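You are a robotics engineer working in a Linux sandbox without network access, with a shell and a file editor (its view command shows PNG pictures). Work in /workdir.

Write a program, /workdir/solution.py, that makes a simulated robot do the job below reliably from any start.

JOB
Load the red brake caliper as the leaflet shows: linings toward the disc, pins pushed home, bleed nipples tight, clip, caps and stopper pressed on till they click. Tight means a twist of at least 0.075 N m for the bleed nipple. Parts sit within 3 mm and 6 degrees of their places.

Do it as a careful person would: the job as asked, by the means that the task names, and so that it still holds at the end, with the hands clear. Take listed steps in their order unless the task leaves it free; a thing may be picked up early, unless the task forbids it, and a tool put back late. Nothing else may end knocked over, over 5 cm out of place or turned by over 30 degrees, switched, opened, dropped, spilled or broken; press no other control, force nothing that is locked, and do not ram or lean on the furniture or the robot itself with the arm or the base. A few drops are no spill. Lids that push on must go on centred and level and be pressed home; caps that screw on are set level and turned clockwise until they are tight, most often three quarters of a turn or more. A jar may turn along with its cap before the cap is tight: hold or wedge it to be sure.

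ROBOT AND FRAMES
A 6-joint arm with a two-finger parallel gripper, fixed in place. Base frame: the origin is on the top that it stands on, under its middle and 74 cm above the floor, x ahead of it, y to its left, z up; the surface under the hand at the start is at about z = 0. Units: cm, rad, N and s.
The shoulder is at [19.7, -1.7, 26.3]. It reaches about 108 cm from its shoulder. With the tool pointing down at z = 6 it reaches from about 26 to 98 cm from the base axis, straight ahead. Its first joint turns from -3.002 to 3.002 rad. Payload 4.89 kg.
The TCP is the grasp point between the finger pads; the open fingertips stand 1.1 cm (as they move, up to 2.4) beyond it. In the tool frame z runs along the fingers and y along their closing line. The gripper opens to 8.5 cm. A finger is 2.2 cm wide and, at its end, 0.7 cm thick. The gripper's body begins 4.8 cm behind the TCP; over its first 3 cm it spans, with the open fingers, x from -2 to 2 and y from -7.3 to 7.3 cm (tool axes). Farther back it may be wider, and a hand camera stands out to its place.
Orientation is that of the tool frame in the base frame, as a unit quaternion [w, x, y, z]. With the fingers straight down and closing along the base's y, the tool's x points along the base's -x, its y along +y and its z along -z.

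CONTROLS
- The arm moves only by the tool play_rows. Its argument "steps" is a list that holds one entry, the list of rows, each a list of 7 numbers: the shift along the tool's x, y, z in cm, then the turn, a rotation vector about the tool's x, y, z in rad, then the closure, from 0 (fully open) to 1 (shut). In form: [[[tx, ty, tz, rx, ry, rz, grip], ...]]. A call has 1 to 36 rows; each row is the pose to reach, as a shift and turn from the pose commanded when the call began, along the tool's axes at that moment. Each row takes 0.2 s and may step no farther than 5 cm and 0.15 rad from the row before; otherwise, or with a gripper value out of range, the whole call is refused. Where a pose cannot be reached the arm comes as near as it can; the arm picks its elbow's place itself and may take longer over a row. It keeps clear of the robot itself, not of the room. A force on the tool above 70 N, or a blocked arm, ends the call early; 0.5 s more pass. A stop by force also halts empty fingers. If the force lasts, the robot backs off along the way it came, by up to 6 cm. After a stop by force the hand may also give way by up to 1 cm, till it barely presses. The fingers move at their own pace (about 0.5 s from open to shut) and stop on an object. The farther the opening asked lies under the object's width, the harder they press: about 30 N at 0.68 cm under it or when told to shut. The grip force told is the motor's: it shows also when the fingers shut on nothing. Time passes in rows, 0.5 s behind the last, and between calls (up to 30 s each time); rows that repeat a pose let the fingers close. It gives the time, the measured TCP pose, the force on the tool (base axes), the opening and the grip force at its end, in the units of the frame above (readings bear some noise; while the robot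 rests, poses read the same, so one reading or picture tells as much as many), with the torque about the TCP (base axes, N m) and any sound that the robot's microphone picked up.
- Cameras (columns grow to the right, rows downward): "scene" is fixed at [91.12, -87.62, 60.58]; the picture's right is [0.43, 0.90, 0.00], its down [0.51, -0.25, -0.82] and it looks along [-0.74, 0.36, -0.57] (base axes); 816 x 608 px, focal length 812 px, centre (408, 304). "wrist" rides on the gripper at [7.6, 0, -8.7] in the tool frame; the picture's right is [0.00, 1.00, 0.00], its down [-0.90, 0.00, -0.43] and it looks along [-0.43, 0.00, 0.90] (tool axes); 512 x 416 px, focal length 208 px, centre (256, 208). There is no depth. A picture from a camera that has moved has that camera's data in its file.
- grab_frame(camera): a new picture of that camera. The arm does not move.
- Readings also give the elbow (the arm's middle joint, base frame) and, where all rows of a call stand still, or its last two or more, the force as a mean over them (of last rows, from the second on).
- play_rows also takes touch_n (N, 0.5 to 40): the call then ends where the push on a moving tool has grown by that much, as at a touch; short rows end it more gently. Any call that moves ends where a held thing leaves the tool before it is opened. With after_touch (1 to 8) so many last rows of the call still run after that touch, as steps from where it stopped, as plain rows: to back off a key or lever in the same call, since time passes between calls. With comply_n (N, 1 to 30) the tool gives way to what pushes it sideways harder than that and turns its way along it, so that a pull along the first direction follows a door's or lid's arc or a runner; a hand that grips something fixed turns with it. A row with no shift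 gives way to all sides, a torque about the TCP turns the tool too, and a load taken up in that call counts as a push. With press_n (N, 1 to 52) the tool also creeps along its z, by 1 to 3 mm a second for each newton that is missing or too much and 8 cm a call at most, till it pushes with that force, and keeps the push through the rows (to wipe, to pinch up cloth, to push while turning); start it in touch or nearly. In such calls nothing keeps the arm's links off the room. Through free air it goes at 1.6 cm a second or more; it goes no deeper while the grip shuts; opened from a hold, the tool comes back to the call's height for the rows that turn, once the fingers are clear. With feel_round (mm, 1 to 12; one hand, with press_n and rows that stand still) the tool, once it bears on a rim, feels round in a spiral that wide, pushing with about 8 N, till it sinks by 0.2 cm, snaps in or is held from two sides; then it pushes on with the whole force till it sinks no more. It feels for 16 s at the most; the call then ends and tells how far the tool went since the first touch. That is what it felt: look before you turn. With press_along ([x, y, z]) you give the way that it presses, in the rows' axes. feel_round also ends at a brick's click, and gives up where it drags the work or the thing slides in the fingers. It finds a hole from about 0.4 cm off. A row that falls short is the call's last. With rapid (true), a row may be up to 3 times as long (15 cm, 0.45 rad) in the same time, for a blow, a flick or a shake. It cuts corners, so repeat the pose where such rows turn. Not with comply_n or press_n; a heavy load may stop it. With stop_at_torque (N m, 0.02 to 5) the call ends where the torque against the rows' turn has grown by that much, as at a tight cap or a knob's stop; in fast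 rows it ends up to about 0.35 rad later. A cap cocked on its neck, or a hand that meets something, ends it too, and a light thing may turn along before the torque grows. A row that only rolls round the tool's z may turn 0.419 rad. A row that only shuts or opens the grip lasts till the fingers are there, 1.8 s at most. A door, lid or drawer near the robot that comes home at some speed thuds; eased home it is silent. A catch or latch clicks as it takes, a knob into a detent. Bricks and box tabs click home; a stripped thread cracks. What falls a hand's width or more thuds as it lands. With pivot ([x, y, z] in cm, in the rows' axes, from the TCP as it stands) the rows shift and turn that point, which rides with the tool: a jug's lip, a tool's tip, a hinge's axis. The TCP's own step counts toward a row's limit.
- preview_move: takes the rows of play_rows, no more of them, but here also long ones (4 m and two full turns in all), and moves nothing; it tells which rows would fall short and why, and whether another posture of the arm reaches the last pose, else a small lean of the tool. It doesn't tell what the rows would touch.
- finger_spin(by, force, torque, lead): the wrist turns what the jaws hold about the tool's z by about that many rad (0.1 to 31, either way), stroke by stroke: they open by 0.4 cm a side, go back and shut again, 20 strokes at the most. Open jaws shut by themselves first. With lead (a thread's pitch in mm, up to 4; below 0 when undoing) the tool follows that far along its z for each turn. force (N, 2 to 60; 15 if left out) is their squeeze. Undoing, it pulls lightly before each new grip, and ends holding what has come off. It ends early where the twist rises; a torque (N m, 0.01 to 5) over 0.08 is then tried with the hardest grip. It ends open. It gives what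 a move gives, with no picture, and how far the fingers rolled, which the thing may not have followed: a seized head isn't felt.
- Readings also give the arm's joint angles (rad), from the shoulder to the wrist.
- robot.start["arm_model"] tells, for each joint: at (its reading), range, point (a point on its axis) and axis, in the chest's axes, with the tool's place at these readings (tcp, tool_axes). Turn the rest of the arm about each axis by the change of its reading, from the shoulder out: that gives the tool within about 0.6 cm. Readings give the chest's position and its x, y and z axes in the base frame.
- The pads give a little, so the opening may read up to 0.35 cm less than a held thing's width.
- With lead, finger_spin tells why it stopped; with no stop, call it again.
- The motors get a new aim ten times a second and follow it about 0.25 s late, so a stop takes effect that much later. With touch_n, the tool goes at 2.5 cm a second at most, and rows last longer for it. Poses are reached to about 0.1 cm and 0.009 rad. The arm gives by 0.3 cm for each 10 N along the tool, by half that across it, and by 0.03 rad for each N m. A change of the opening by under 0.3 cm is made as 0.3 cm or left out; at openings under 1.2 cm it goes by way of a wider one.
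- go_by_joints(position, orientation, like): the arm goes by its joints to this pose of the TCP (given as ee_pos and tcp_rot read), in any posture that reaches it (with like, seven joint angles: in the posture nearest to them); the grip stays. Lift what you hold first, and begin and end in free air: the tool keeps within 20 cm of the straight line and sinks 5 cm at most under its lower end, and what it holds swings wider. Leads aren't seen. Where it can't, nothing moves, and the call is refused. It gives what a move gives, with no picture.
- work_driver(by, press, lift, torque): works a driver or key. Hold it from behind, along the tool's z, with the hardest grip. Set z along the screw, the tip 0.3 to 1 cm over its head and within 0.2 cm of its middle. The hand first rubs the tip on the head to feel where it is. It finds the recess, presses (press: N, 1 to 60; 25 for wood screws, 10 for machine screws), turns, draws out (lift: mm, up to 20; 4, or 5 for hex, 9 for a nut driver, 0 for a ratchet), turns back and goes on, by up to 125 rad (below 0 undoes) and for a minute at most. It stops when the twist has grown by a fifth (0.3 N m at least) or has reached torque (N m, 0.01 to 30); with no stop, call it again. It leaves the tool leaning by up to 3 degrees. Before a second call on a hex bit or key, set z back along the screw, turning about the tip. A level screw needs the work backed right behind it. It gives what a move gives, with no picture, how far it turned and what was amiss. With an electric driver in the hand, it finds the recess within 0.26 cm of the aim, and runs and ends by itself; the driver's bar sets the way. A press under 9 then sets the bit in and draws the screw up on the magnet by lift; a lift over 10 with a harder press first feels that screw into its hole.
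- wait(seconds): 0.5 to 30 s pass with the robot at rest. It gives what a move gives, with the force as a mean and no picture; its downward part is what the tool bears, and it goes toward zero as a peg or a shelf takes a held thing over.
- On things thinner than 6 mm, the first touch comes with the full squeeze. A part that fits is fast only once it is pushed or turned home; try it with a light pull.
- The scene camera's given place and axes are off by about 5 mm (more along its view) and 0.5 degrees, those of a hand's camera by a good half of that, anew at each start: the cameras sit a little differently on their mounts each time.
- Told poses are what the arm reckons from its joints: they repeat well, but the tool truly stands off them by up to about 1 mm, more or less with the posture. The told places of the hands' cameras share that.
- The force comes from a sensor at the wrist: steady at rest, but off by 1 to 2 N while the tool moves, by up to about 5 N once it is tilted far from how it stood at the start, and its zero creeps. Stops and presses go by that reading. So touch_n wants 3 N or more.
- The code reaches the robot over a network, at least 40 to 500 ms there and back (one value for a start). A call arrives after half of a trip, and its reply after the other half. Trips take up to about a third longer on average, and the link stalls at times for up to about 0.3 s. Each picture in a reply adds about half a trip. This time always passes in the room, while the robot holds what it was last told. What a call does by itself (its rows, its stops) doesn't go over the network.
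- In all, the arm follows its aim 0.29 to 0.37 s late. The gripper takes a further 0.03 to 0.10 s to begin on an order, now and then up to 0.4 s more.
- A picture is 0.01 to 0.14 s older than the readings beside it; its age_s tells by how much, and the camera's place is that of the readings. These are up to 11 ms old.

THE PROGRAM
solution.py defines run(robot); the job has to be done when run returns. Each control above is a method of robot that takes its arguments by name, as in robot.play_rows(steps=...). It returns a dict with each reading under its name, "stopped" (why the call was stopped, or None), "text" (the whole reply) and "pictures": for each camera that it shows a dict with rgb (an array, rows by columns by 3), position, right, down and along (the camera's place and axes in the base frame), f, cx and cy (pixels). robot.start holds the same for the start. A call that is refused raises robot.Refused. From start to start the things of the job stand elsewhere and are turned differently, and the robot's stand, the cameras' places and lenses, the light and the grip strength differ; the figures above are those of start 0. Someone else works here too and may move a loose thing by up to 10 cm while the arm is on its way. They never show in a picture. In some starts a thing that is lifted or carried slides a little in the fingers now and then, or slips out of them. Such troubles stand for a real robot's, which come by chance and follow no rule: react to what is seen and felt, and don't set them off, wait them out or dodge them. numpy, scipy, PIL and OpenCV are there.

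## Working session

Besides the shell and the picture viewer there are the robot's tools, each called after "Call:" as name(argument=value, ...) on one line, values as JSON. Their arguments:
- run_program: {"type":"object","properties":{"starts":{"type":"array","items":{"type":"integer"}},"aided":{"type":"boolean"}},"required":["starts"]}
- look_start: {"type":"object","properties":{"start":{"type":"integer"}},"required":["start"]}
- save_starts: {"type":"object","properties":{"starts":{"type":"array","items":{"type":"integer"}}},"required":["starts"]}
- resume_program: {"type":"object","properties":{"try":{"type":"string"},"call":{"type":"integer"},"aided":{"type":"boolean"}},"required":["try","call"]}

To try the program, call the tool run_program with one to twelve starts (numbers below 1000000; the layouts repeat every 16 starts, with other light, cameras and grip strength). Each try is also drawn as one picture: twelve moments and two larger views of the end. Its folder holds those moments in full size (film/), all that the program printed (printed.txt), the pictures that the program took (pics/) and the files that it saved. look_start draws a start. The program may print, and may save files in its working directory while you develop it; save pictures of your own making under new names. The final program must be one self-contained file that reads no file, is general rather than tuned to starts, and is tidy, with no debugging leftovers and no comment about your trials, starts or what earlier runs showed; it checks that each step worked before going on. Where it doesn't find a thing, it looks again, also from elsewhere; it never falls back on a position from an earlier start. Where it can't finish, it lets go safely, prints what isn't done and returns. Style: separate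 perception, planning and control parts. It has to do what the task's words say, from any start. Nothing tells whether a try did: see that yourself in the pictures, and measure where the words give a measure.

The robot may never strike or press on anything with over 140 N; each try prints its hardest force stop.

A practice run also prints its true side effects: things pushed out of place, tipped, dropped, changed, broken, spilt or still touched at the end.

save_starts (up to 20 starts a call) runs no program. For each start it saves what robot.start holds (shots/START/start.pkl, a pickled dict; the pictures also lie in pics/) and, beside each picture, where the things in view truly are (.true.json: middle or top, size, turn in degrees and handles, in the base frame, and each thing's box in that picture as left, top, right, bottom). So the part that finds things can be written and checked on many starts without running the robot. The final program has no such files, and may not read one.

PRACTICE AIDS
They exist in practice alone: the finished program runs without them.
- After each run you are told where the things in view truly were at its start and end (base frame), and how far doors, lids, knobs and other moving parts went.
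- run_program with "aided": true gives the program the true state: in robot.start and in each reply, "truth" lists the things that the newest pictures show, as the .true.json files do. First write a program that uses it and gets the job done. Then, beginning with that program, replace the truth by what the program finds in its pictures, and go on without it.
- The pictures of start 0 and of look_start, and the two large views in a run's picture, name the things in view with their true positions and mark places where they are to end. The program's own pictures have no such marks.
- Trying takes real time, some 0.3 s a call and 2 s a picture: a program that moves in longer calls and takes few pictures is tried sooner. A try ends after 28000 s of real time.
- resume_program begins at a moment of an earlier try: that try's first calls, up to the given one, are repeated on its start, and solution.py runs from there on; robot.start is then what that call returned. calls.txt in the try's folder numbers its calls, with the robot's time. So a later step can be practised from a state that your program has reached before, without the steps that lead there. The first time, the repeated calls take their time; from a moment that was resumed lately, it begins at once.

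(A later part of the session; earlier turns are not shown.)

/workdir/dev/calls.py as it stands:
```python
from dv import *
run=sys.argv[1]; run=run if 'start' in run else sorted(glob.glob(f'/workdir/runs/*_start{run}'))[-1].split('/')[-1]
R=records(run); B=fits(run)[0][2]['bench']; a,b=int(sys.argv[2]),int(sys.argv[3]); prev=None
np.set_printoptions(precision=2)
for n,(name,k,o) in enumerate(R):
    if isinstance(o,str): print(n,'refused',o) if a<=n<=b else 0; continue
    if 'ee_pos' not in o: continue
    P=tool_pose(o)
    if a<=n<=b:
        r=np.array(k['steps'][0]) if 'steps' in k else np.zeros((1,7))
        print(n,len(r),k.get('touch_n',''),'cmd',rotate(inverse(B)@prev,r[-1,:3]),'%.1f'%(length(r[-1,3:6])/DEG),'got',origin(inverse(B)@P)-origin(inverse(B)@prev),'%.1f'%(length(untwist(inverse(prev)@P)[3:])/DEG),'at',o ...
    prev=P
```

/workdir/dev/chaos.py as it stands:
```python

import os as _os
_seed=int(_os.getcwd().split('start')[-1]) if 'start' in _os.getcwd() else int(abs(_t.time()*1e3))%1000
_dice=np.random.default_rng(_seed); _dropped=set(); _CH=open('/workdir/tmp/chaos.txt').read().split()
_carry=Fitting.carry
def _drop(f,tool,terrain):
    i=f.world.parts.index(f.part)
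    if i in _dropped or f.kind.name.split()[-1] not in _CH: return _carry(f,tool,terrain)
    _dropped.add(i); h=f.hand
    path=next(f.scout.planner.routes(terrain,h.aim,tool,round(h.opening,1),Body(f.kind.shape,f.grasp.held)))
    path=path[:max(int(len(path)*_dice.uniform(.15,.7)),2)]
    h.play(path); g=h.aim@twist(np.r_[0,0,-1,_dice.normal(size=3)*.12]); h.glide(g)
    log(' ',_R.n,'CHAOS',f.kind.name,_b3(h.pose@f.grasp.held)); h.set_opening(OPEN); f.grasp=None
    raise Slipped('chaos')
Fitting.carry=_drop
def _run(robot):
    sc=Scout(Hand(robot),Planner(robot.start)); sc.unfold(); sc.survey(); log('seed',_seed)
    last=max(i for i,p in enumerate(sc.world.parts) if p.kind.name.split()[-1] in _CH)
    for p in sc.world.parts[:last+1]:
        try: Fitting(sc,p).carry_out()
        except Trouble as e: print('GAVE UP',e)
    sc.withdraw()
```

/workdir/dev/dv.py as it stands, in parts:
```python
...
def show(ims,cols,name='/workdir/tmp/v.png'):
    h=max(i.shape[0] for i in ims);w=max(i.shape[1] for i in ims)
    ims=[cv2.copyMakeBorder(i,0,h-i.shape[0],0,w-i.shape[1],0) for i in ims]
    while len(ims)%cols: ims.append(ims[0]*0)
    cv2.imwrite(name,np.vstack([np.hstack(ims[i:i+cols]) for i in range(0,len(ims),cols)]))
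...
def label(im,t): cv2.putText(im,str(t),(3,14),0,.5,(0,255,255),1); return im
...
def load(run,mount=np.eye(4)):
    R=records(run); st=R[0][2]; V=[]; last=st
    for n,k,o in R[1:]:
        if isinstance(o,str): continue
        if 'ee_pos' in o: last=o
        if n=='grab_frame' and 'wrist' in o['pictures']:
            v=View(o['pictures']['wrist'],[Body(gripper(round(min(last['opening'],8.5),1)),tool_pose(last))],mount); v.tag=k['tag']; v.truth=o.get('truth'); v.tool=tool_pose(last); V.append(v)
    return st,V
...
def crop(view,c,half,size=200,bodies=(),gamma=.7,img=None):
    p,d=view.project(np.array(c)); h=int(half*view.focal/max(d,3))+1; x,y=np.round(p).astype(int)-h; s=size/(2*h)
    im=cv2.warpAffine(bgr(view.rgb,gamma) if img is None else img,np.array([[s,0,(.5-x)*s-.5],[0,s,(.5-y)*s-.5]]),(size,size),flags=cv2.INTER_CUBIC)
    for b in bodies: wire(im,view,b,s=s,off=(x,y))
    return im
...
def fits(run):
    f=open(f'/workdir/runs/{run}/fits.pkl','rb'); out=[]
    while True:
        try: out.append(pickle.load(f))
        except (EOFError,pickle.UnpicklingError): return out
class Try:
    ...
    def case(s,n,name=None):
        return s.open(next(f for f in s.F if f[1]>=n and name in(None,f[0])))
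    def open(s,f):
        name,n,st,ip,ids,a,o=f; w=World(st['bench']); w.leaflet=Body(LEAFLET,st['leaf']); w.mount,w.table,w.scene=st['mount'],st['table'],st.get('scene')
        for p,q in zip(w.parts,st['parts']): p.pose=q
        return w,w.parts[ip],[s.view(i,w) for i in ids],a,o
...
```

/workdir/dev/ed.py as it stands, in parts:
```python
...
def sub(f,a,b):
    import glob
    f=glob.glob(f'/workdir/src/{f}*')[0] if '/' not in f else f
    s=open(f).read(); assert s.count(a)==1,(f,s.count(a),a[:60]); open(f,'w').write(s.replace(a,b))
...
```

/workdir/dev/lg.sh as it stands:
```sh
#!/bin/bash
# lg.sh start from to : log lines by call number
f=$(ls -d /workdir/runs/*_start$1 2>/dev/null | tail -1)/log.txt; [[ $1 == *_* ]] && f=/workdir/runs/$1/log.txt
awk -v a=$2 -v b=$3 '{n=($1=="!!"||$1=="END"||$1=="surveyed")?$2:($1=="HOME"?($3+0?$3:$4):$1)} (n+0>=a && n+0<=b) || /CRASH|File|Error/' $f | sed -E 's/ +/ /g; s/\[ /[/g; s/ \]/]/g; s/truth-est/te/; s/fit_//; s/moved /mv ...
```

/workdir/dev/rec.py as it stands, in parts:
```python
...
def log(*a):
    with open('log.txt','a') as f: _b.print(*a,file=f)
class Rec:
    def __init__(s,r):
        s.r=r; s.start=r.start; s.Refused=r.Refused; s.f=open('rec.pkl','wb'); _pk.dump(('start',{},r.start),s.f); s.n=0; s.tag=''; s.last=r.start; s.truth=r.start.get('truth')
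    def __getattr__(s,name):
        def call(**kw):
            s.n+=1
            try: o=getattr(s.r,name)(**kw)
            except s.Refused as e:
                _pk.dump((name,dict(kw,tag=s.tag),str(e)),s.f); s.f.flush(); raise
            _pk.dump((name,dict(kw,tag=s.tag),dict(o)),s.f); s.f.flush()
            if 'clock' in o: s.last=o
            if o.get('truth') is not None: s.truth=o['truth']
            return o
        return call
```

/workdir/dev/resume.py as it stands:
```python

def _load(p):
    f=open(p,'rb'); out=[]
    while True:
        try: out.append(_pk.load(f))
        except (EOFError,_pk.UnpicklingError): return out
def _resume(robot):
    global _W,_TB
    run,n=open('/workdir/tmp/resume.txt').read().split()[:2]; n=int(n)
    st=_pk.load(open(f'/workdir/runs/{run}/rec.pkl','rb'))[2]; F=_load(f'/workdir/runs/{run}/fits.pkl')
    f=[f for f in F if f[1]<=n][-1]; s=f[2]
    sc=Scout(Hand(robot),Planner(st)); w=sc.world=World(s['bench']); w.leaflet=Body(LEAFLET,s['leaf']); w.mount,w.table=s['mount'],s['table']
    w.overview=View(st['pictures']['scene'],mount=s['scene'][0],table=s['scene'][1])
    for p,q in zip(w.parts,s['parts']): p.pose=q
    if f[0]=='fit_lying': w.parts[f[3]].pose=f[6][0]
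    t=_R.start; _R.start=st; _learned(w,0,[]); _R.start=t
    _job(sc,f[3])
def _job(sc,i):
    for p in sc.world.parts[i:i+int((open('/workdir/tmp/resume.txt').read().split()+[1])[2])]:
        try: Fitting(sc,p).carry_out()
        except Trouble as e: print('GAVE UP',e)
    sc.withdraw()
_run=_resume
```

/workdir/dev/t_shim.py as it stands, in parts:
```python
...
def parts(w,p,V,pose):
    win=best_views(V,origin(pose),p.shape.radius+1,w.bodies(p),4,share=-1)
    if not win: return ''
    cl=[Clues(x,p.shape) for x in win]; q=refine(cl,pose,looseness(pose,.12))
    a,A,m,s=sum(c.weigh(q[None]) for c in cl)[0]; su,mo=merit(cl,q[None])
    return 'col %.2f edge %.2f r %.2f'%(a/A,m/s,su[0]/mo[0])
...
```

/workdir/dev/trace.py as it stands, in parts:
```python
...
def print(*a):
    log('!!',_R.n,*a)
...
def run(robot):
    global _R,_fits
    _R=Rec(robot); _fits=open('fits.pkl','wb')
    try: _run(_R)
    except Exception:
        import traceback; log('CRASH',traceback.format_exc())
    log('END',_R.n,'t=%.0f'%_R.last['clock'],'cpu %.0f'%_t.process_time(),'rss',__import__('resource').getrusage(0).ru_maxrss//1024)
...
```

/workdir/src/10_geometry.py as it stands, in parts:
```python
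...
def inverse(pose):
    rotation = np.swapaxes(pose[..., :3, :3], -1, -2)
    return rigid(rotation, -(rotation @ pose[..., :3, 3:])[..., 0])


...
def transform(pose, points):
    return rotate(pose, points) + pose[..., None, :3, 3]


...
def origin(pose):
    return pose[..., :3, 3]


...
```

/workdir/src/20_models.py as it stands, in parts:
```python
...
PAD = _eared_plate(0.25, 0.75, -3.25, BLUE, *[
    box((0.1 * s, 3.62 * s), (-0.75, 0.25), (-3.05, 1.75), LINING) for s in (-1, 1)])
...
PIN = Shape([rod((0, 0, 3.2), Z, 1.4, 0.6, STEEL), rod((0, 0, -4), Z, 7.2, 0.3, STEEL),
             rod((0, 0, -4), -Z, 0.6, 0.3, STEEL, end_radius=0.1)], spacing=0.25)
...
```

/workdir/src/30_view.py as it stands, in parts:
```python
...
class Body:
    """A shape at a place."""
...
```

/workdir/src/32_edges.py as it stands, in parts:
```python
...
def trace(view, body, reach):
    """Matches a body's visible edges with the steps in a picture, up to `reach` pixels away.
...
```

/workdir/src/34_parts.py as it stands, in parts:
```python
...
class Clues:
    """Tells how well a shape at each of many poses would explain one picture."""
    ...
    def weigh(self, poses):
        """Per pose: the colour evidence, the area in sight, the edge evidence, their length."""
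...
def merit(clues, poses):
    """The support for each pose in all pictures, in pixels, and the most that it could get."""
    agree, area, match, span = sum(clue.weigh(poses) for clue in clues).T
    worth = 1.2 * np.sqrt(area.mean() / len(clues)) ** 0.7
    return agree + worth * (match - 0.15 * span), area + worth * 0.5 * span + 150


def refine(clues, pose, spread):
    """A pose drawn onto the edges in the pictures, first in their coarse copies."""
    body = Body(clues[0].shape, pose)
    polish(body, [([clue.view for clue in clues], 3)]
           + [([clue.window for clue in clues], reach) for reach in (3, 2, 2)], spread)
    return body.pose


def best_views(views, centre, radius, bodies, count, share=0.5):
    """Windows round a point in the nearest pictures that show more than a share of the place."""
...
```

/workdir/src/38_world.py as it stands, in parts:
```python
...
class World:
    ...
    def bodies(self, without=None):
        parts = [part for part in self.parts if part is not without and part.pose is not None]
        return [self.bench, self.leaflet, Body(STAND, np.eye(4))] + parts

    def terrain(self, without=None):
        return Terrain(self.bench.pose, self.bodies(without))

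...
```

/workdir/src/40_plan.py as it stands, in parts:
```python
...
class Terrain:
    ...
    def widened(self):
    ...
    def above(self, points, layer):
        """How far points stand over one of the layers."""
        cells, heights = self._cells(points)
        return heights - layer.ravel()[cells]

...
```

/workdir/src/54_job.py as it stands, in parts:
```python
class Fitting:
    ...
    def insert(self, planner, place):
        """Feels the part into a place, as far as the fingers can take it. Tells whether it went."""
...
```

```bash
cd /workdir; python3 - <<'E'
import sys; sys.path.insert(0,'dev')
from ed import *
sub('/workdir/dev/rec.py',"            s.n+=1\n","            s.n+=1\n            if s.n>1300: raise Cap()\n")
sub('/workdir/dev/rec.py',"class Rec:","class Cap(BaseException): pass\nclass Rec:")
sub('/workdir/dev/trace.py',"    except Exception:\n        import traceback","    except Cap: log('CRASH cap')\n    except Exception:\n        import traceback")
sub('/workdir/dev/chaos.py',"print('GAVE UP',e)","print('GAVE UP',e); break")
sub('/workdir/dev/resume.py',"print('GAVE UP',e)","print('GAVE UP',e); break")
E
python3 dev/sm2.py 028 700; cat dev/vf.py; cat dev/dv.py
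```

```text
== 0 *50 drag70x19 GAVEUP358 *377 stage405 PAD454 *471 stage485x3 SHI585 *603 stage636x2 SHI706 *725 PIN777 *796 met810x2 drag834x3 met904x2 drag928 PIN977 END978
== 1 *50 stage78 PAD125 *144 PAD194 moved204 *223 miss250x2 drag277 miss297x2 drag324 miss348 SLIP366 drag374 miss397 noway406x8 GAVEUP448 *466 stage485x3 SHI598 *617 PIN654 *673 miss702 moved714x4 PIN781 END782
== 2 SLIP48 stage78 SLIP110 PAD124 *143 stage172 SLIP173 stage189 SLIP214 stage230 PAD276 *293 drag313 moved316 noway324 drag330 moved334 drag342 moved346 drag354 moved357 drag365 moved368 drag376 moved380 drag388 moved393 noway401x11 GAVEUP461 SLIP475 *493 miss521x2 drag549 SLIP551 miss569x2 drag597 moved600 miss613x2 drag642 moved645 miss659x2 noway687 miss702 noway711 met724 miss742 noway751 stage769 GAVEUP779 *798 miss831 met848 drag856 moved859 SLIP875 miss910 drag919 PIN964 *983 miss1011 met1027 drag1035 moved1055 PIN1093 END1094
== 3 *52 stage80x2 PAD152 *171 drag192x2 stage232 PAD285 *302 miss331 SLIP350 GAVEUP351 *369 stage403x3 SHI509 *528 stage559 PIN607 *626 PIN664 END665
== 5 *52 drag72 SLIP74 drag82x4 moved134 GAVEUP214 *234 stage262 SLIP289 drag312x2 STOPPED330 GAVEUP346 *363 drag369x19 SLIP650 GAVEUP650 *668 drag674 moved678 drag686x2 SLIP703 drag711x2 noway742x2 drag755 noway771x11 GAVEUP831 *849 stage864 PIN909 *928 drag948 met973 drag981x4 stage1203 PIN1279 END1280
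== 6 *52 stage81 PAD129 *148 PAD200 *218 drag275 moved279 drag287 moved290 drag298 moved301x3 drag329 moved332x3 drag363 moved366 drag374 moved377x4 noway417 miss430 moved442x4 GAVEUP474 *490 noway511x19 GAVEUP619 *637 moved661 drag669 moved673x2 PIN736 *755 PIN807 END808
== 8 *52 drag72x4 GAVEUP301 *320 stage348 PAD427 miss495 noway504 miss515 drag524 moved528 drag537 moved540 drag548 moved551 noway559 miss571 noway580 miss591 noway600x2 miss618 drag627 moved630 miss645 noway654 miss668x2 drag691 moved694 noway702 GAVEUP702 *718 miss730x2 drag755 moved759 stage789 SLIP790 met804x2 drag827x3 stage886 SHI931 *950 drag956 stage981x10 set_2728 stage2896x7 GAVEUP3954 *3973 stage4153x19 GAVEUP7304 END7305
== 10 *50 drag70x2 SLIP88 drag96 SLIP98 drag105x14 moved404 drag412x2 GAVEUP436 drag458x3 SLIP510 drag519 stage542 *545 stage574x3 PAD650 *667 stage697x2 SHI776 miss807 stage828 *831 miss843 stage865x2 SHI946 *965 PIN1019 *1038 SLIP1061 PIN1100 END1101
"""vf.py run:call[:name] ... -> crops of fits with overlay and evidence"""
from dv import *
ims=[]; T={}
for a in sys.argv[1:]:
    run,n,*name=a.split(':'); run=run if 'start' in run else sorted(glob.glob(f'/workdir/runs/*_start{run}'))[-1].split('/')[-1]
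    if run not in T: T={run:Try(run)}
    name={'h':'fit_held','p':'fit_in_place','l':'fit_lying'}[(name or 'l')[0]]
    w,p,V,args,o=T[run].case(int(n),name); pose=o[0] if o[0] is not None else p.pose; r=p.shape.radius*1.2+.6
    for v in V[:3]:
        v.expect(w.bodies(p))
        ims+=[label(crop(v,origin(pose),r,250),a[-14:]),crop(v,origin(pose),r,250,[Body(p.shape,pose)],img=evim(v,p.shape)//3+bgr(v.rgb)//2)]
show(ims,6)
"""dev helpers: load the source parts into one namespace"""
import glob,os,pickle,sys,time
import numpy as np,cv2
np.set_printoptions(precision=3,suppress=True,linewidth=170)
for _f in sorted(glob.glob('/workdir/src/*.py')): exec(compile(open(_f).read(),_f,'exec'))
if os.path.exists('/workdir/tmp/v.png'): os.remove('/workdir/tmp/v.png')
def show(ims,cols,name='/workdir/tmp/v.png'):
    h=max(i.shape[0] for i in ims);w=max(i.shape[1] for i in ims)
    ims=[cv2.copyMakeBorder(i,0,h-i.shape[0],0,w-i.shape[1],0) for i in ims]
    while len(ims)%cols: ims.append(ims[0]*0)
    cv2.imwrite(name,np.vstack([np.hstack(ims[i:i+cols]) for i in range(0,len(ims),cols)]))
def bgr(rgb,gamma=.7): return (255*(np.asarray(rgb)[...,::-1]/255.).clip(0,1)**gamma).astype('u1').copy()
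def label(im,t): cv2.putText(im,str(t),(3,14),0,.5,(0,255,255),1); return im
def records(run):
    f=open(f'/workdir/runs/{run}/rec.pkl','rb'); out=[]
    while True:
        try: out.append(pickle.load(f))
        except (EOFError,pickle.UnpicklingError): return out
DATA=[f'011_start{k}' for k in (32,33,34,35,36,37,38,39,40,42,43)]+[f'013_start{k}' for k in range(44,49)]
def true_bench(T):
    pins=[t for t in T if t['name']=='pad pin']; yaw=pins[0]['yaw']*DEG
    B=turn(Z,yaw); O=np.mean(np.unique([t['centre'] for t in pins],axis=0),0)-B[:3,:3]@[16.81,6.4,0]; O[2]=0; return shift(O)@B
def load(run,mount=np.eye(4)):
    R=records(run); st=R[0][2]; V=[]; last=st
    for n,k,o in R[1:]:
        if isinstance(o,str): continue
        if 'ee_pos' in o: last=o
        if n=='grab_frame' and 'wrist' in o['pictures']:
            v=View(o['pictures']['wrist'],[Body(gripper(round(min(last['opening'],8.5),1)),tool_pose(last))],mount); v.tag=k['tag']; v.truth=o.get('truth'); v.tool=tool_pose(last); V.append(v)
    return st,V
def wire(im,view,body,col=(0,255,0),s=1,off=(0,0)):
    e=body.shape.edges; eye=transform(inverse(body.pose),origin(view.camera)[None])[0]
    a,b=(dot(e[:,k:k+3],eye-e[:,:3])>0 for k in(6,9)); e=e[(a!=b)|(a&(e[:,13]>0))]; e=e[~self_hidden(body.shape,eye,e[:,:3])]
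    p,d=view.project(transform(body.pose,e[:,:3]))
    for q in ((p[d>1]+.5-off)*s-.5): cv2.circle(im,tuple(np.round(q*8).astype(int)),5,col,-1,cv2.LINE_AA,3)
    return im
def crop(view,c,half,size=200,bodies=(),gamma=.7,img=None):
    p,d=view.project(np.array(c)); h=int(half*view.focal/max(d,3))+1; x,y=np.round(p).astype(int)-h; s=size/(2*h)
    im=cv2.warpAffine(bgr(view.rgb,gamma) if img is None else img,np.array([[s,0,(.5-x)*s-.5],[0,s,(.5-y)*s-.5]]),(size,size),flags=cv2.INTER_CUBIC)
    for b in bodies: wire(im,view,b,s=s,off=(x,y))
    return im
SH={'dust cap':CAP,'bleed nipple':NIPPLE,'spring clip':CLIP,'port stopper':STOPPER,'caliper pad':PAD,'pad shim':SHIM,'pad pin':PIN}
def setup(run):
    m,P=pickle.load(open('/workdir/tmp/cal.pkl','rb'))[run]; st,V=load(run,m); B=P
    fixed=[Body(BENCH,P)]+[Body(PAD,B@shift(-18.5,v,4.05)) for v in(-4.1,.7)]+[Body(SHIM,B@shift(-18.5,v,4.6)) for v in(5.7,9.9)]+[Body(PIN,B@shift(u,6.4,2.3)@turn(X,np.pi/2)) for u in(15,18.6)]
    tb=table_colour([copy.copy(v).expect(fixed) for v in V if v.tag in('top','cal')],B)
    for v in V: v.table=tb
    return st,V,B,fixed
def fits(run):
    f=open(f'/workdir/runs/{run}/fits.pkl','rb'); out=[]
    while True:
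        try: out.append(pickle.load(f))
        except (EOFError,pickle.UnpicklingError): return out
class Try:
    def __init__(s,run): s.run=run; s.R=records(run); s.F=fits(run)
    def view(s,i,w):
        last=next(o for n,k,o in s.R[i::-1] if not isinstance(o,str) and 'ee_pos' in o); o=s.R[i][2]
        cam,=o['pictures']; v=View(o['pictures'][cam],[Body(gripper(round(min(last['opening'],8.5),1)),tool_pose(last))],*((w.mount,w.table) if cam=='wrist' else w.scene)); v.truth=o.get('truth'); v.tool=tool_pose(last); return v
    def case(s,n,name=None):
        return s.open(next(f for f in s.F if f[1]>=n and name in(None,f[0])))
    def open(s,f):
        name,n,st,ip,ids,a,o=f; w=World(st['bench']); w.leaflet=Body(LEAFLET,st['leaf']); w.mount,w.table,w.scene=st['mount'],st['table'],st.get('scene')
        for p,q in zip(w.parts,st['parts']): p.pose=q
        return w,w.parts[ip],[s.view(i,w) for i in ids],a,o
def evim(win,shape): return (127+127*np.max(evidence(win,[s.material for s in shape.solids]),0)).astype('u1')[...,None].repeat(3,2)
```

```bash
cd /workdir; dev/lg.sh 028_start8 320 430 170; echo ....; dev/lg.sh 028_start8 950 1130 150 | head -70
```

```text
!! 320 pad: chaos
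 326 lying pad [-18.5 0.7 4.05] z [0. -0. 1.] r=-0.17 mv2.49 1deg te [8.41 1.8 -2.85] t101
 334 candidates pad [-10.1 2.5 1.2] 0.84
 340 lying pad [-10.07 2.53 1.22] z [-0.98 -0.02 -0.18] r=0.85 mv0.02 1deg te [-0.02 -0.03 -0.02] t101
 340 grasp [-8.92 2.55 2.42] tilt 25 w7.8 o8.5 stages
 348 place [0. -15. 0.75] gap None tilt 15 w7.81
 363 lying pad [-0.06 -15.05 0.75] z [-1. 0. -0.] r=0.92 mv0.05 0deg te [-0.03 -0.05 0.05] t90
 363 grasp [-2.28 -15.04 1.86] tilt 45 w7.8 o8.5 
 371 place [0. 1.38 6.35] gap 1.1 tilt 45 w7.76
 374 held pad [0.02 1.5 11.53] z [-0. 0. 1.] r=0.35 mv0.00 0deg te [0.09 -0.3 -0.03] t3
 379 blocked 0.79 before [0. 2.59 10.87] F[-0.1 -0.5 2.9] w7.76
 384 blocked 0.78 before [0.02 2.71 10.86] F[-0.5 -0.6 2.6] w7.76
 389 blocked 0.80 before [0.06 2.65 10.88] F[0.1 2. 1.] w7.76
 394 blocked 0.82 before [0.08 2.55 10.9] F[1.1 3.7 1.8] w7.76
 399 blocked 0.80 before [0.03 2.48 10.88] F[0.2 -0.2 2.6] w7.76
 404 blocked 0.79 before [-0.12 2.5 10.87] F[0. -0.5 2.9] w7.76
 409 blocked 0.80 before [-0.09 2.65 10.88] F[-0.2 -0.5 3.3] w7.76
 422 blocked 0.51 before [0.02 1.4 9.53] F[-0.2 0. 0.9] w0.00
 425 press [0.01 1.46 9.52] clicks 0
 426 poke [0. 1.38 9.62] True gap 0.00
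HOME pad 427 t=898 gap 0.00
....
!! 950 pin: chaos
 956 lying pin [16.42 2.05 1.26] z [0.06 1. 0.04] r=0.4 mv5.78 178deg te [0.19 0.05 0.04] t88
 956 grasp None 
 956 DRAG [16.42 1.22 3.84] tilt 20 [-3.89 0. 0.]
 962 blocked 0.75 before [16.38 1.26 4.08] F[-0.4 -0.3 1.4] w0.00
 972 lying pin [16.17 2.05 1.26] z [0.1 0.99 0.04] r=0.42 mv2.48 2deg te [0.14 0.05 0.04] t88
 972 grasp [16.16 1.96 3.45] tilt 2 w0.6 o1.3 stages
 981 place [-2. -15. 0.46] gap None tilt 2 w0.61
 996 lying pin [-2.29 -15.09 0.46] z [-0.01 1. 0.04] r=0.37 mv0.30 0deg te [0.4 0.09 0.04] t88
 996 grasp [-2.31 -10.78 2.67] tilt 2 w1.2 o2.6 
 1005 place [-2.4 -0.8 7.7] gap 0.4 tilt 0 w1.15
 1014 blocked 5.52 before [-2.43 -10.74 9.69] F[-1.8 0. 0.] w1.15
 1019 blocked 5.51 before [-2.4 -10.73 9.74] F[-1.8 0.6 -0.9] w1.15
 1024 blocked 5.52 before [-2.36 -10.74 9.75] F[-3.9 1.2 -0.2] w1.15
 1029 blocked 5.52 before [-2.32 -10.74 9.65] F[-3.6 3.2 -0.5] w1.15
 1034 blocked 5.52 before [-2.39 -10.74 9.58] F[-1.8 0.3 -0.3] w1.15
 1039 blocked 5.52 before [-2.52 -10.74 9.61] F[-1.7 0. -0.2] w1.15
 1044 blocked 5.51 before [-2.49 -10.73 9.66] F[-2.1 0.6 -1.1] w1.15
 1049 blocked 5.49 before [-2.39 -10.71 9.94] F[-2.2 0.2 -0.8] w1.15
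 1054 blocked 5.48 before [-2.32 -10.7 9.87] F[-3.1 3.3 -0.7] w1.15
 1059 blocked 5.51 before [-2.21 -10.73 9.81] F[-3.3 3.8 -0.8] w1.20
 1064 blocked 5.53 before [-2.22 -10.75 9.62] F[-3.2 3.9 0.5] w1.20
 1069 blocked 5.51 before [-2.32 -10.73 9.5] F[-2.1 2. -0.2] w1.15
 1074 blocked 5.52 before [-2.4 -10.74 9.45] F[-1.9 0.5 -0.3] w1.15
 1079 blocked 5.51 before [-2.52 -10.73 9.49] F[-1.9 0.3 -0.3] w1.15
 1084 blocked 5.47 before [-2.57 -10.69 9.59] F[-1.3 -0.9 -1.9] w1.15
 1089 blocked 5.49 before [-2.58 -10.71 9.72] F[-2.5 -2.1 -2.4] w1.15
 1094 blocked 5.48 before [-2.5 -10.7 9.85] F[-1.2 0.2 -2.3] w1.15
 1099 blocked 5.49 before [-2.39 -10.71 10.] F[-1.7 0.5 -2.8] w1.15
 1104 blocked 5.49 before [-2.28 -10.71 10.01] F[-3.1 3.6 -1.4] w1.15
 1109 blocked 5.51 before [-2.19 -10.73 9.94] F[-2.4 4.7 -0.5] w1.20
 1114 blocked 5.50 before [-2.15 -10.72 9.78] F[-3.3 4.5 1.2] w1.20
 1119 blocked 5.50 before [-2.13 -10.72 9.5] F[-2.1 4.8 -0.7] w1.20
 1124 blocked 5.47 before [-2.27 -10.69 9.36] F[-2.5 3.8 -0.7] w1.20
 1129 blocked 5.51 before [-2.39 -10.73 9.32] F[-1.9 0.4 -0.2] w1.15
```

```bash
cd /workdir; dev/lg.sh 028_start8 40 320 150 | grep -v blocked | head -60; ls runs/028_start8 | head; cat runs/028_start8/printed.txt | head -40
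```

```text
 40 lying pad [-18.52 -4.16 4.05] z [-0. -0.02 1.] r=0.71 mv0.06 1deg te [0.03 0.06 -0.05] t2
 40 grasp [-18.52 -4.2 7.24] tilt 1 w1.5 o2.9 
 49 place [-0. -1.38 5.65] gap 0.4 tilt 0 w1.47
 51 CHAOS pad [-13.95 -2.79 14.01]
!! 52 pad: chaos
 58 lying pad [-16.31 -7.24 4.28] z [-0.05 0.09 1.] r=-0.18 mv4.38 6deg te [-2.18 7.94 -0.28] t2
 66 candidates pad [-13.6 7.8 2.3] 0.61
 72 lying pad [-13.77 7.81 2.45] z [0.86 -0. -0.5] r=0.63 mv0.23 1deg te [0.08 -0.01 -0.15] t122
 72 grasp None stages
 72 DRAG [-12.94 7.81 5.59] tilt 20 [3.86 1.03 -0.]
 89 lying pad [-13.74 7.81 2.43] z [0.87 0. -0.5] r=0.63 mv2.76 0deg te [0.15 -0.01 -0.13] t121
 89 grasp None stages
 89 DRAG [-13.02 8.23 5.57] tilt 20 [3.86 1.03 -0.]
 105 lying pad [-13.28 7.87 2.41] z [0.92 -0. -0.4] r=0.56 mv2.34 6deg te [-0.01 0.03 -0.21] t119
 105 grasp None stages
 105 DRAG [-13.28 7.87 5.64] tilt 0 [3.46 2. -0.]
 120 lying pad [-13.3 7.89 2.27] z [0.88 -0. -0.48] r=0.61 mv2.81 5deg te [0.01 0.01 -0.07] t119
 120 grasp None stages
 120 DRAG [-12.47 7.89 5.42] tilt 20 [2.82 2.82 0.]
 136 lying pad [-14.49 7.96 2.96] z [-0.9 -0. 0.44] r=0.49 mv3.75 180deg te [1.3 -0.06 -0.76] t119
 136 grasp [-15.24 7.95 4.45] tilt 19 w7.8 o8.5 stages
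 146 held pad [-14.49 7.93 5.46] z [-0.9 -0.01 0.45] r=0.36 mv0.00 0deg te [1.3 -0.03 -0.76] t119
 146 place [-0. -1.38 6.85] gap 1.6 tilt 45 w7.81
 149 held pad [-0.06 -1.66 11.52] z [-0. 0.06 1.] r=0.5 mv0.13 3deg te [0.17 -0.14 -1.42] t178
 149 place [-0. -1.38 6.85] gap 1.6 tilt 42 w7.81
 152 held pad [-0.04 -1.46 11.56] z [-0. -0. 1.] r=0.46 mv0.00 0deg te [0.15 -0.04 -1.36] t178
 168 press [-0.04 -1.37 10.83] clicks 0
 169 poke [0. -1.38 9.62] False gap 1.21
 178 press [0.01 -1.41 10.82] clicks 0
 179 poke [0. -1.38 9.62] False gap 1.20
 188 press [0. -1.36 10.83] clicks 0
 189 poke [0. -1.38 9.62] False gap 1.21
 198 press [-0.01 -1.34 10.85] clicks 0
 199 poke [0. -1.38 9.62] False gap 1.23
 208 press [-0.02 -1.39 10.84] clicks 0
 209 poke [0. -1.38 9.62] False gap 1.22
 218 press [-0.05 -1.4 10.84] clicks 0
 219 poke [0. -1.38 9.62] False gap 1.22
 228 press [-0.06 -1.42 10.83] clicks 0
 229 poke [0. -1.38 9.62] False gap 1.21
 238 press [-0.05 -1.36 10.81] clicks 0
 239 poke [0. -1.38 9.62] False gap 1.19
 248 press [0. -1.38 10.82] clicks 0
 249 poke [0. -1.38 9.62] False gap 1.20
 258 press [-0.03 -1.4 10.83] clicks 0
 259 poke [0. -1.38 9.62] False gap 1.21
 268 press [-0.02 -1.41 10.82] clicks 0
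 269 poke [0. -1.38 9.62] False gap 1.20
 278 press [-0.04 -1.36 10.84] clicks 0
 279 poke [0. -1.38 9.62] False gap 1.22
 288 press [-0.04 -1.39 10.83] clicks 0
 289 poke [0. -1.38 9.62] False gap 1.21
 299 press [-0.05 -1.42 10.82] clicks 0
 300 poke [0. -1.38 9.62] False gap 1.20
 301 carry_out raised could not fit the pad
!! 301 GAVE UP could not fit the pad
 308 lying pad [-18.49 0.65 4.04] z [0. -0.01 1.] r=0.7 mv0.05 1deg te [0. 0.05 -0.04] t2
 308 grasp [-18.49 0.61 7.24] tilt 1 w1.5 o2.9 
 317 place [0. 1.38 6.35] gap 1.1 tilt 0 w1.52
 319 CHAOS pad [-7.8 1.12 13.94]
calls.txt
film
film.png
fits.pkl
log.txt
pics
printed.txt
rec.pkl
solution.py
```

```bash
cd /workdir; dev/lg.sh 028_start5 50 346 140 | grep -v "blocked\|raised" | cut -c1-125 | head -48; python3 dev/calls.py 028_start5 322 331 | cut -c1-170
```

```text
 51 CHAOS pad [-8.26 -2.67 14.]
 52 heard thud
!! 52 pad: chaos
 58 lying pad [-18.54 -2.18 6.01] z [0.97 -0.15 -0.19] r=-0.2 mv2.02 179deg te [-0.21 2.92 -2.01] t2
 66 candidates pad [-13.1 -0.3 3.8] 0.48 [11.5 21.2 8.4] 0.46
 72 lying pad [-13.14 -0.36 3.86] z [-0.17 -0.98 0.] r=0.48 mv0.02 0deg te [-0.04 0.04 -0.06] t90
 72 grasp None 
 72 DRAG [-13.14 -0.36 8.03] tilt 0 [2.82 -2.82 -0.]
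!! 74 pad: it slipped out of the fingers
 82 lying pad [-13.13 -0.35 3.83] z [-0.17 -0.98 -0.] r=0.48 mv0.03 0deg te [-0.04 0.03 -0.03] t90
 82 grasp None 
 82 DRAG [-13.13 -0.34 8.01] tilt 0 [2.82 -2.82 -0.]
 100 lying pad [-13.35 -0.22 3.73] z [-0.26 -0.96 -0.] r=0.51 mv3.04 9deg te [-0.03 -0.03 -0.13] t90
 100 grasp None 
 100 DRAG [-13.35 -0.22 7.55] tilt 0 [3.46 -2. -0.]
 116 lying pad [-13.39 -0.25 3.62] z [-0.27 -0.96 -0.01] r=0.53 mv2.82 1deg te [0.01 0. -0.02] t90
 116 grasp None 
 116 DRAG [-12.53 0.05 7.21] tilt 20 [3.46 -2. -0.]
 131 lying pad [-13.01 1.15 3.7] z [0.28 0.96 0.01] r=0.33 mv3.46 180deg te [-0.38 -1.39 -0.1] t90
 131 grasp None 
 131 DRAG [-13.01 1.15 7.55] tilt 0 [2. -3.46 -0.]
!! 134 pad: it has been moved
 142 lying pad [-12.05 -0.72 4.05] z [-0.02 -1. 0.09] r=0.12 mv2.13 175deg te [-0.49 -0.37 -1.85] t90
 150 candidates pad [-12. -0.9 3.6] 0.18
 156 lying pad [-12.11 -0.88 3.41] z [0. -1. 0.03] r=-0.21 mv0.28 5deg te [-0.42 -0.22 -1.21] t90
 180 candidates pad [-12.3 0.2 2.9] 0.18
 186 lying pad [-11.51 -1.04 1.91] z [-0. -1. -0.02] r=0.04 mv1.81 179deg te [-1.02 -0.06 0.29] t90
 214 candidates pad
!! 214 GAVE UP could not fit the pad
 220 lying pad [-20.51 0.67 4.05] z [0. -0.01 1.] r=0.6 mv2.01 1deg te [-0.02 0. -0.05] t2
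 220 grasp [-20.5 0.64 7.25] tilt 1 w1.5 o2.9 
 231 place [0. 1.38 5.65] gap 0.4 tilt 0 w1.51
 233 CHAOS pad [-20.22 0.63 13.93]
!! 234 pad: chaos
 240 lying pad [-13.77 1.66 5.39] z [0.78 0.61 -0.16] r=-0.16 mv6.84 101deg te [1.24 -2.75 -3.19] t90
 248 candidates pad [-30. 10.1 0.8] 0.87 [-12.5 -1. 2.3] 0.59
 254 lying pad [-29.98 10.09 0.76] z [0.68 0.73 0.] r=0.93 mv0.08 0deg te [-0.02 -0.09 0.04] t90
 254 grasp [-30.03 10.03 1.83] tilt 30 w7.8 o8.5 stages
 262 place [-7. -15. 3.25] gap None tilt 60 w7.79
 265 held pad [-7.06 -15. 5.96] z [0. 0. 1.] r=0.07 mv0.00 0deg te [0.18 0.18 -0.36] t4
 279 lying pad [-6.89 -14.79 3.25] z [-0. 0. 1.] r=0.67 mv0.20 0deg te [-0.06 -0.09 -0.05] t2
 279 grasp [-6.9 -14.79 6.45] tilt 0 w1.5 o2.9 
 288 place [0. 1.38 5.65] gap 0.4 tilt 0 w1.51
!! 289 pad: it slipped out of the fingers
 298 lying pad [0.07 1.2 5.2] z [-0.01 -0.04 1.] r=-0.1 mv6.29 28deg te [-12.6 -2.3 -3.] t90
 306 candidates pad [-12.5 -1.1 2.2] 0.64 [0.5 -20.4 0.8] 0.63 [15. 21.5 5.1] 0.37
 312 lying pad [-12.54 -0.86 2.3] z [0. -1. 0.01] r=0.59 mv0.23 1deg te [0. -0.23 -0.1] t90
 312 grasp None 
322 1  cmd [0. 0. 0.] 0.0 got [ 0.   -0.   -0.02] 0.0 at [-12.59  -4.9    7.98] F [-0.7  0.6 -1.2] w 8.53  
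323 3  cmd [-4.65  2.08  1.02] 0.0 got [-4.57  2.17  1.06] 0.0 at [-17.16  -2.74   9.04] F [ 0.   0.1 -0.2] w 8.53  
325 5  cmd [11.86 -2.31  0.03] 0.1 got [11.83 -2.4  -0.02] 0.4 at [-5.33 -5.13  9.02] F [-0.8  0.  -0.5] w 8.53  
327 9  cmd [0.32 0.29 0.01] 60.0 got [0.3  0.3  0.05] 59.7 at [-5.03 -4.84  9.07] F [-0.4  0.2 -0.3] w 8.53  
329 1  cmd [0. 0. 0.] 0.0 got [-0.73  0.74  0.2 ] 1.5 at [-5.76 -4.09  9.26] F [-24.8  22.4  -0.6] w 1.91  
330 21  cmd [-7.52  3.04 -0.32] 120.0 got [0.   0.01 0.01] 0.3 at [-5.76 -4.08  9.27] F [-1.3  1.8 -0.2] w 1.91 stopped in row 3: the force on the tool passe 
331 5 12 cmd [-0.    0.    1.89] 0.0 got [-0.01 -0.01  0.01] 0.2 at [-5.77 -4.09  9.28] F [-0.9  0.9 -0.3] w 1.91 stopped in row 4: the force on the tool chang 
```

```bash
cd /workdir; python3 dev/vf.py 028_start5:72 028_start5:312 028_start8:136 028_start0:70 028_start10:70; python3 -c "
import cv2; im=cv2.imread('/workdir/tmp/v.png'); print(im.shape)"
```

```text
(1250, 1500, 3)
```

View /workdir/tmp/v.png

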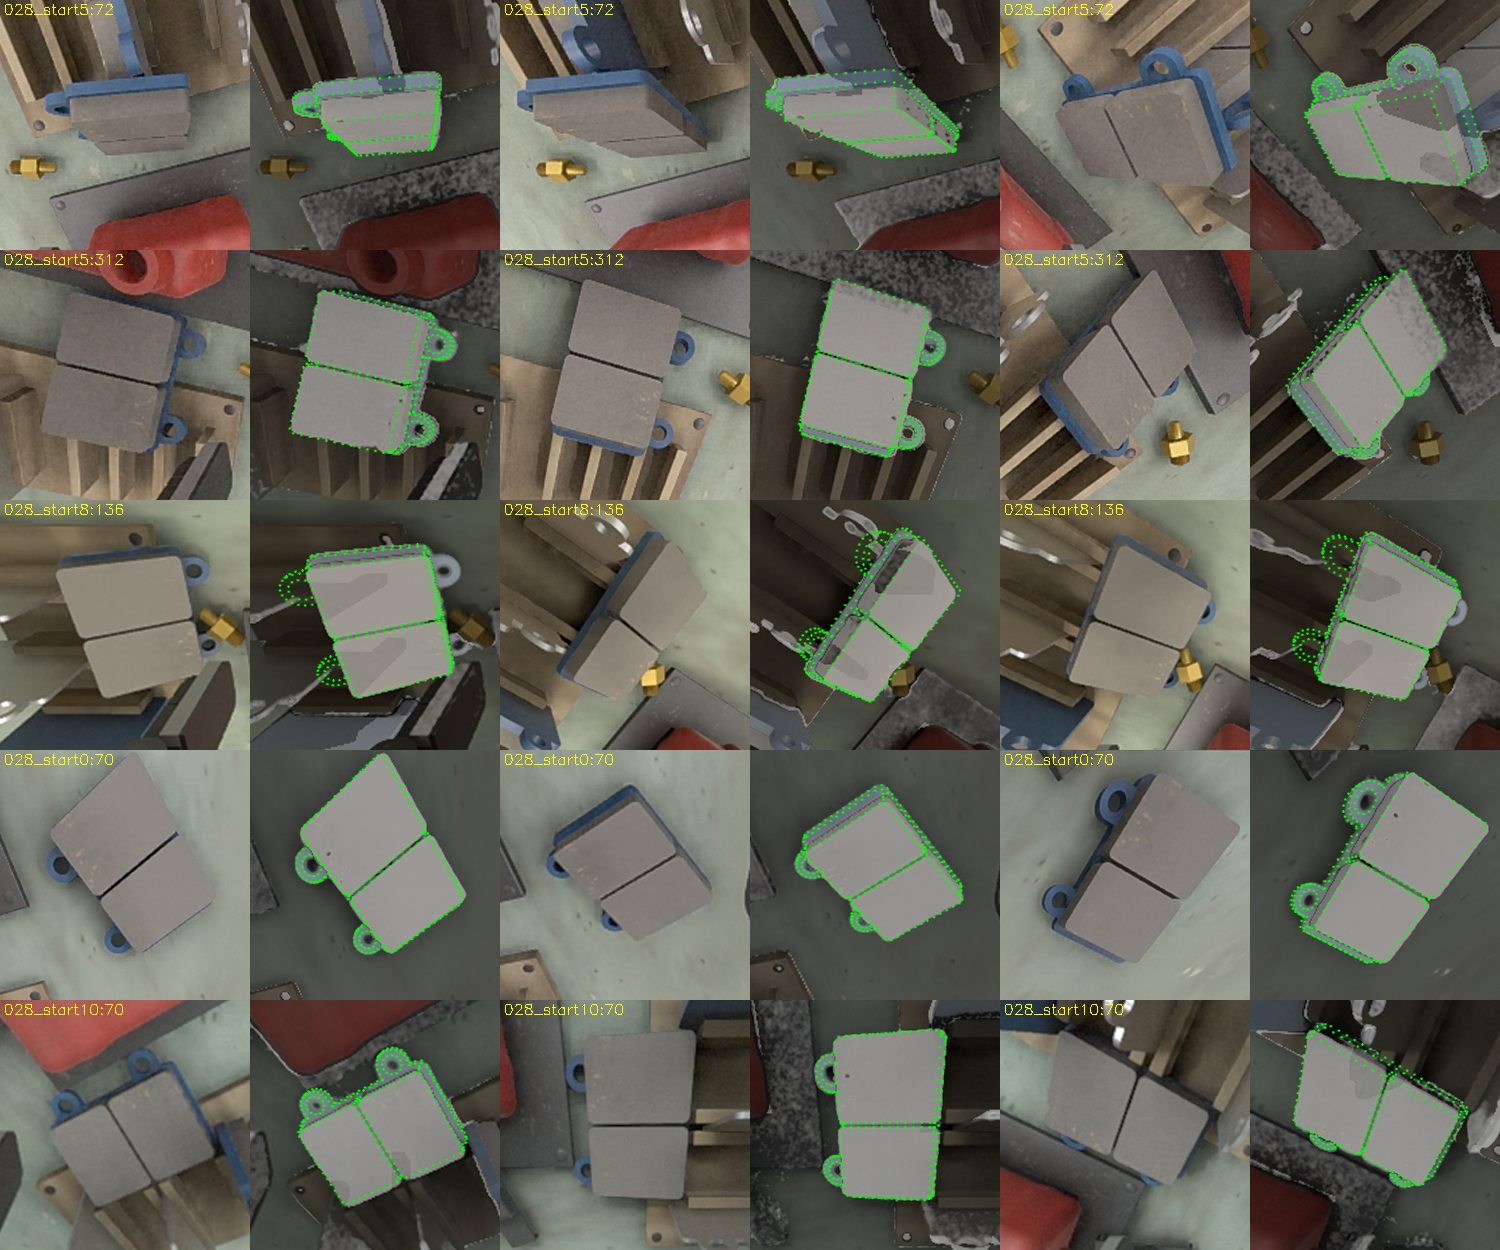

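```bash
cd /workdir; dev/lg.sh 028_start0 796 950 140 | grep -v "raised" | cut -c1-135 | head -34; dev/lg.sh 028_start2 798 925 140 | grep -v "raised" | cut -c1-135 | head -26;  dev/lg.sh 028_start2 983 1060 140 | grep -v "raised" | cut -c1-135 | head -16; dev/lg.sh 028_start1 673 750 140 | grep -v "raised" | cut -c1-135 | head -16
```

```text
!! 796 pin: chaos
 802 lying pin [19.12 2.54 1.26] z [0.44 0.9 0.04] r=0.48 mv5.20 173deg te [0.1 -0.03 0.04] t88
 802 grasp [21. 6.42 3.47] tilt 2 w1.2 o1.9 
 810 blocked 0.71 before [20.96 6.47 4.17] F[-0.3 0.1 0.4] w1.94
!! 810 pin: the hand met something
 818 lying pin [19.09 2.57 1.26] z [0.43 0.9 0.04] r=0.47 mv0.03 0deg te [0.12 -0.05 0.04] t88
 818 grasp [20.96 6.46 3.47] tilt 2 w1.2 o1.9 
 826 blocked 0.71 before [20.91 6.46 4.17] F[-0.3 -0.2 0.1] w1.94
!! 826 pin: the hand met something
 834 lying pin [19.05 2.57 1.26] z [0.44 0.9 0.04] r=0.47 mv0.05 1deg te [0.16 -0.06 0.04] t88
 834 grasp [20.83 6.16 3.58] tilt 17 w1.2 o1.9 
 834 DRAG [19.05 2.57 3.98] tilt 0 [3.89 -0. 0.]
 840 blocked 0.45 before [19.01 2.49 3.92] F[0.3 0.4 0.8] w0.00
 850 lying pin [19.89 2.66 1.17] z [0.42 0.9 0.08] r=0.36 mv1.89 2deg te [0.03 -0.01 0.13] t88
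 850 grasp None 
 850 DRAG [19.89 2.66 3.89] tilt 0 [3.89 -0. 0.]
 856 blocked 0.53 before [19.84 2.65 3.92] F[0.4 -0.3 0.7] w0.00
 866 lying pin [20.19 2.77 1.39] z [-0.41 -0.91 -0.04] r=0.2 mv2.44 179deg te [-0.2 -0.05 -0.09] t88
 874 candidates pin [20.1 2.6 1.4] 0.37 [-0.4 -18.6 1.5] 0.32 [8. -13.9 4.] 0.24
 880 lying pin [19.88 2.72 1.26] z [0.43 0.9 0.04] r=0.48 mv0.30 2deg te [0.11 0.01 0.04] t88
 880 grasp None 
 880 DRAG [19.08 2.51 3.84] tilt 20 [3.89 -0. 0.]
 885 blocked 0.51 before [19.08 2.5 3.84] F[0.9 -1.2 1.] w0.00
 895 lying pin [21.2 2.73 1.49] z [-0.26 0.97 -0.01] r=0.42 mv1.42 46deg te [-0.08 -0.01 -0.19] t88
 895 grasp [20.25 6.28 3.48] tilt 1 w1.2 o1.9 
 904 blocked 1.13 before [20.21 6.33 4.61] F[0. 0.1 0.8] w1.94
!! 904 pin: the hand met something
 912 lying pin [21. 2.67 1.26] z [-0.23 0.97 0.04] r=0.48 mv0.32 4deg te [0.13 0.05 0.04] t88
 912 grasp [20.18 6.15 3.44] tilt 2 w1.2 o1.9 
 920 blocked 1.38 before [20.11 6.14 4.81] F[-0.1 0.1 0.4] w1.94
!! 920 pin: the hand met something
 928 lying pin [21.19 2.74 1.16] z [-0.26 0.96 0.08] r=0.39 mv0.23 3deg te [-0.06 -0.02 0.14] t88
 928 grasp [20.14 6.61 3.52] tilt 10 w1.2 o1.9 
 928 DRAG [21.29 2.36 3.89] tilt 0 [3.89 -0. 0.]
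!! 798 pin: chaos
 804 lying pin [18.55 7.08 2.78] z [0.07 1. -0.02] r=0.09 mv4.14 180deg te [-0.04 0.02 -0.48] t90
 812 candidates pin [37.8 0.7 0.6] 0.35 [17.9 2. 1.4] 0.27 [16.9 1.8 1.8] 0.14
 818 lying pin [43.12 -1.13 7.46] z [0.26 0.24 -0.93] r=0.0 mv8.91 111deg te [-24.61 8.23 -5.16] t90
 824 lying pin [17.65 2.01 1.57] z [-1. -0.05 -0.07] r=0.33 mv0.29 178deg te [-0.34 -0.11 -0.27] t88
 824 grasp [13.94 1.81 3.51] tilt 11 w1.2 o1.9 
!! 831 pin: the fingers missed it
 840 lying pin [17.65 1.95 1.55] z [-1. -0.02 -0.06] r=0.27 mv0.03 2deg te [-0.34 -0.05 -0.25] t88
 840 grasp [13.95 1.87 3.51] tilt 11 w1.2 o1.9 
 848 blocked 0.34 before [13.94 1.88 3.86] F[0. -0.2 1.4] w1.92
!! 848 pin: the hand met something
 856 lying pin [17.65 2.02 1.62] z [-1. -0.01 -0.04] r=0.44 mv0.10 1deg te [-0.34 -0.12 -0.32] t88
 856 grasp [13.17 1.95 3.46] tilt 2 w1.2 o1.9 
 856 DRAG [17.25 2.02 4.34] tilt 0 [-2.75 -2.75 -0.]
!! 859 pin: it has been moved
 867 lying pin [17.63 1.94 1.52] z [-1. -0.04 -0.04] r=0.25 mv0.13 2deg te [-0.32 -0.14 -0.22] t88
 867 grasp [13.16 1.76 3.37] tilt 2 w1.2 o1.9 
!! 875 pin: it slipped out of the fingers
 883 lying pin [15.96 2.15 1.43] z [-1. -0.05 -0.04] r=0.2 mv1.68 0deg te [1.35 0.05 -0.13] t88
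 891 candidates pin [-4.9 0.5 9.2] 0.42 [17.5 2.2 1.5] 0.24 [-17.8 -2.6 3.6] 0.17 [6.7 16.1 4.4] 0.14
 897 lying pin [-13.03 -1.85 0.86] z [0.01 -1. 0.03] r=0.11 mv11.84 27deg te [30.34 4.05 0.44] t88
 903 lying pin [17.57 2.23 1.49] z [-1. -0.03 -0.05] r=0.37 mv0.08 1deg te [-0.26 -0.03 -0.19] t88
 903 grasp [13.4 2.12 3.61] tilt 12 w1.2 o1.9 stages
!! 910 pin: the fingers missed it
 919 lying pin [15.88 2.24 1.4] z [-1. -0.01 -0.04] r=0.22 mv1.67 1deg te [1.43 -0.04 -0.1] t88
 919 grasp [11.16 2.18 2.86] tilt 2 w1.2 o1.9 
 983 heard thud
!! 983 pin: chaos
 989 lying pin [16.51 11.45 1.1] z [-0.99 0.02 0.15] r=0.06 mv6.21 93deg te [-5.5 -11.75 -0.6] t88
 997 candidates pin [11.1 -0.3 0.6] 0.33
 1003 lying pin [10.84 -0.29 0.46] z [-0.09 -0.99 0.04] r=0.43 mv0.29 4deg te [0.17 -0.01 0.04] t88
 1003 grasp [10.76 -1.2 2.69] tilt 2 w0.6 o1.3 stages
!! 1011 pin: the fingers missed it
 1020 lying pin [10.84 -0.28 0.46] z [-0.08 -1. 0.04] r=0.44 mv0.09 1deg te [0.07 -0.02 0.04] t88
 1020 grasp [10.75 -1.43 2.7] tilt 2 w0.6 o1.3 stages
 1027 blocked 0.20 before [10.74 -1.46 2.9] F[-0.1 -0.8 0.9] w1.28
!! 1027 pin: the hand met something
 1035 lying pin [10.84 -0.29 0.46] z [-0.08 -1. 0.04] r=0.43 mv0.02 0deg te [0.07 -0.01 0.04] t88
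 1035 grasp [10.75 -1.45 2.7] tilt 2 w0.6 o1.3 stages
 1035 DRAG [10.84 -0.3 3.18] tilt 0 [-0. -3.89 -0.]
 1041 blocked 0.45 before [10.85 -0.36 3.13] F[-1. 0.2 1.3] w0.00
 1051 lying pin [10.69 -4.47 3.1] z [-0.05 -0.82 -0.57] r=0.25 mv3.02 37deg te [0.32 0.37 -2.6] t88
 673 heard thud
!! 673 pin: chaos
 679 lying pin [19.92 11.44 1.03] z [1. -0. 0.02] r=0.04 mv6.47 100deg te [-11.21 -12.84 0.07] t88
 687 candidates pin [8.6 -1.3 1.1] 0.32 [-2.3 7.9 1.2] 0.21 [-0.1 0.8 12.3] 0.20
 693 lying pin [8.82 -1.4 1.19] z [-0.01 -1. 0.04] r=0.32 mv0.19 6deg te [-0.11 -0. -0.09] t88
 693 grasp [8.78 -6.76 3.29] tilt 43 w1.2 o1.9 
!! 702 pin: the fingers missed it
 711 lying pin [10.34 0.07 0.78] z [-0.26 -0.96 0.06] r=0.31 mv2.09 15deg te [0.07 -0.07 -0.08] t84
 711 grasp [9.86 -3.89 3.13] tilt 24 w1.2 o1.9 
!! 714 pin: it has been moved
 721 lying pin [10.32 0.08 0.83] z [-0.25 -0.97 0.06] r=0.3 mv0.05 0deg te [0.09 -0.08 -0.13] t84
 721 grasp [9.85 -3.9 3.16] tilt 24 w1.2 o1.9 
!! 724 pin: it has been moved
 731 lying pin [10.16 0.11 0.68] z [-0.24 -0.97 0.06] r=0.31 mv0.22 1deg te [0.25 -0.11 0.02] t84
 731 grasp [9.79 -3.83 3.15] tilt 24 w1.2 o1.9 
!! 734 pin: it has been moved
```

```bash
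cd /workdir/dev; cat > _e.py <<'E'
from dv import *
T=Try('028_start8')if 0 else None
import itertools
def part_records(run,n):
    f=open(f'/workdir/runs/{run}/rec.pkl','rb'); return [pickle.load(f) for _ in range(n)]
T=Try.__new__(Try); T.R=part_records('028_start8',140); T.F=fits('028_start8')
w,p,V,a,o=T.case(136,'fit_lying'); true=T.case(120,'fit_lying')[4][0]
W=best_views(V,origin(true),7,w.bodies(p),4); C=[Clues(x,PAD) for x in W]
for q in (true,o[0]):
    for k in range(3):
        s,m=merit(C,q[None]); print(origin(inverse(w.bench.pose)@q),s,m,sum(c.weigh(q[None]) for c in C)); q=refine(C,q,np.diag([.2]*3+[.1]*3)**2)
    t=w.terrain(p); f=transform(q,PAD.feet); print('low',t.above(f,t.narrowed).min(),t.above(f,t.widened[2]).min())
print([origin(inverse(w.bench.pose)@x.pose) for x in w.parts[:4]])
E
python3 _e.py
```

```text
[-13.303   7.887   2.271] [13299.274] [22370.432] [[6460.48  8076.615  581.965 1485.517]]
[-13.326   7.962   2.374] [13885.369] [23057.291] [[6447.817 8174.39   620.072 1540.885]]
[-13.325   7.965   2.379] [13901.627] [23106.249] [[6452.162 8181.668  621.155 1544.763]]
low -0.564948124662779 -3.1591267496049538
[-14.487   7.962   2.965] [11809.547] [24417.79] [[5182.999 8440.917  588.181 1636.816]]
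[-14.487   7.96    2.959] [11766.273] [24322.5] [[5156.225 8388.011  587.963 1636.029]]
[-14.487   7.96    2.959] [11769.016] [24322.35] [[5155.783 8387.925  588.129 1636.029]]
low 0.6893451168276568 -4.674482307750456
[array([-11.327,   9.864,   2.271]), array([-18.5 ,   0.7 ,   4.05]), array([-18.5,   5.7,   4.6]), array([-18.5,   9.9,   4.6])]
```

```bash
cd /workdir/dev; cat > _e.py <<'E'
from dv import *
ims=[]
for run,n in (('028_start0',802),('028_start0',912),('028_start2',840),('028_start2',1020)):
    T=Try(run); w,p,V,a,o=T.case(n,'fit_lying'); del T
    for v in V[:3]:
        ims.append(label(crop(v,origin(o[0]),5.8,420,[Body(PIN,o[0]),w.bench] if len(ims)%3==0 else []),f'{run}:{n}'))
show(ims,3)
E
python3 _e.py
```

```text
(no output)
```

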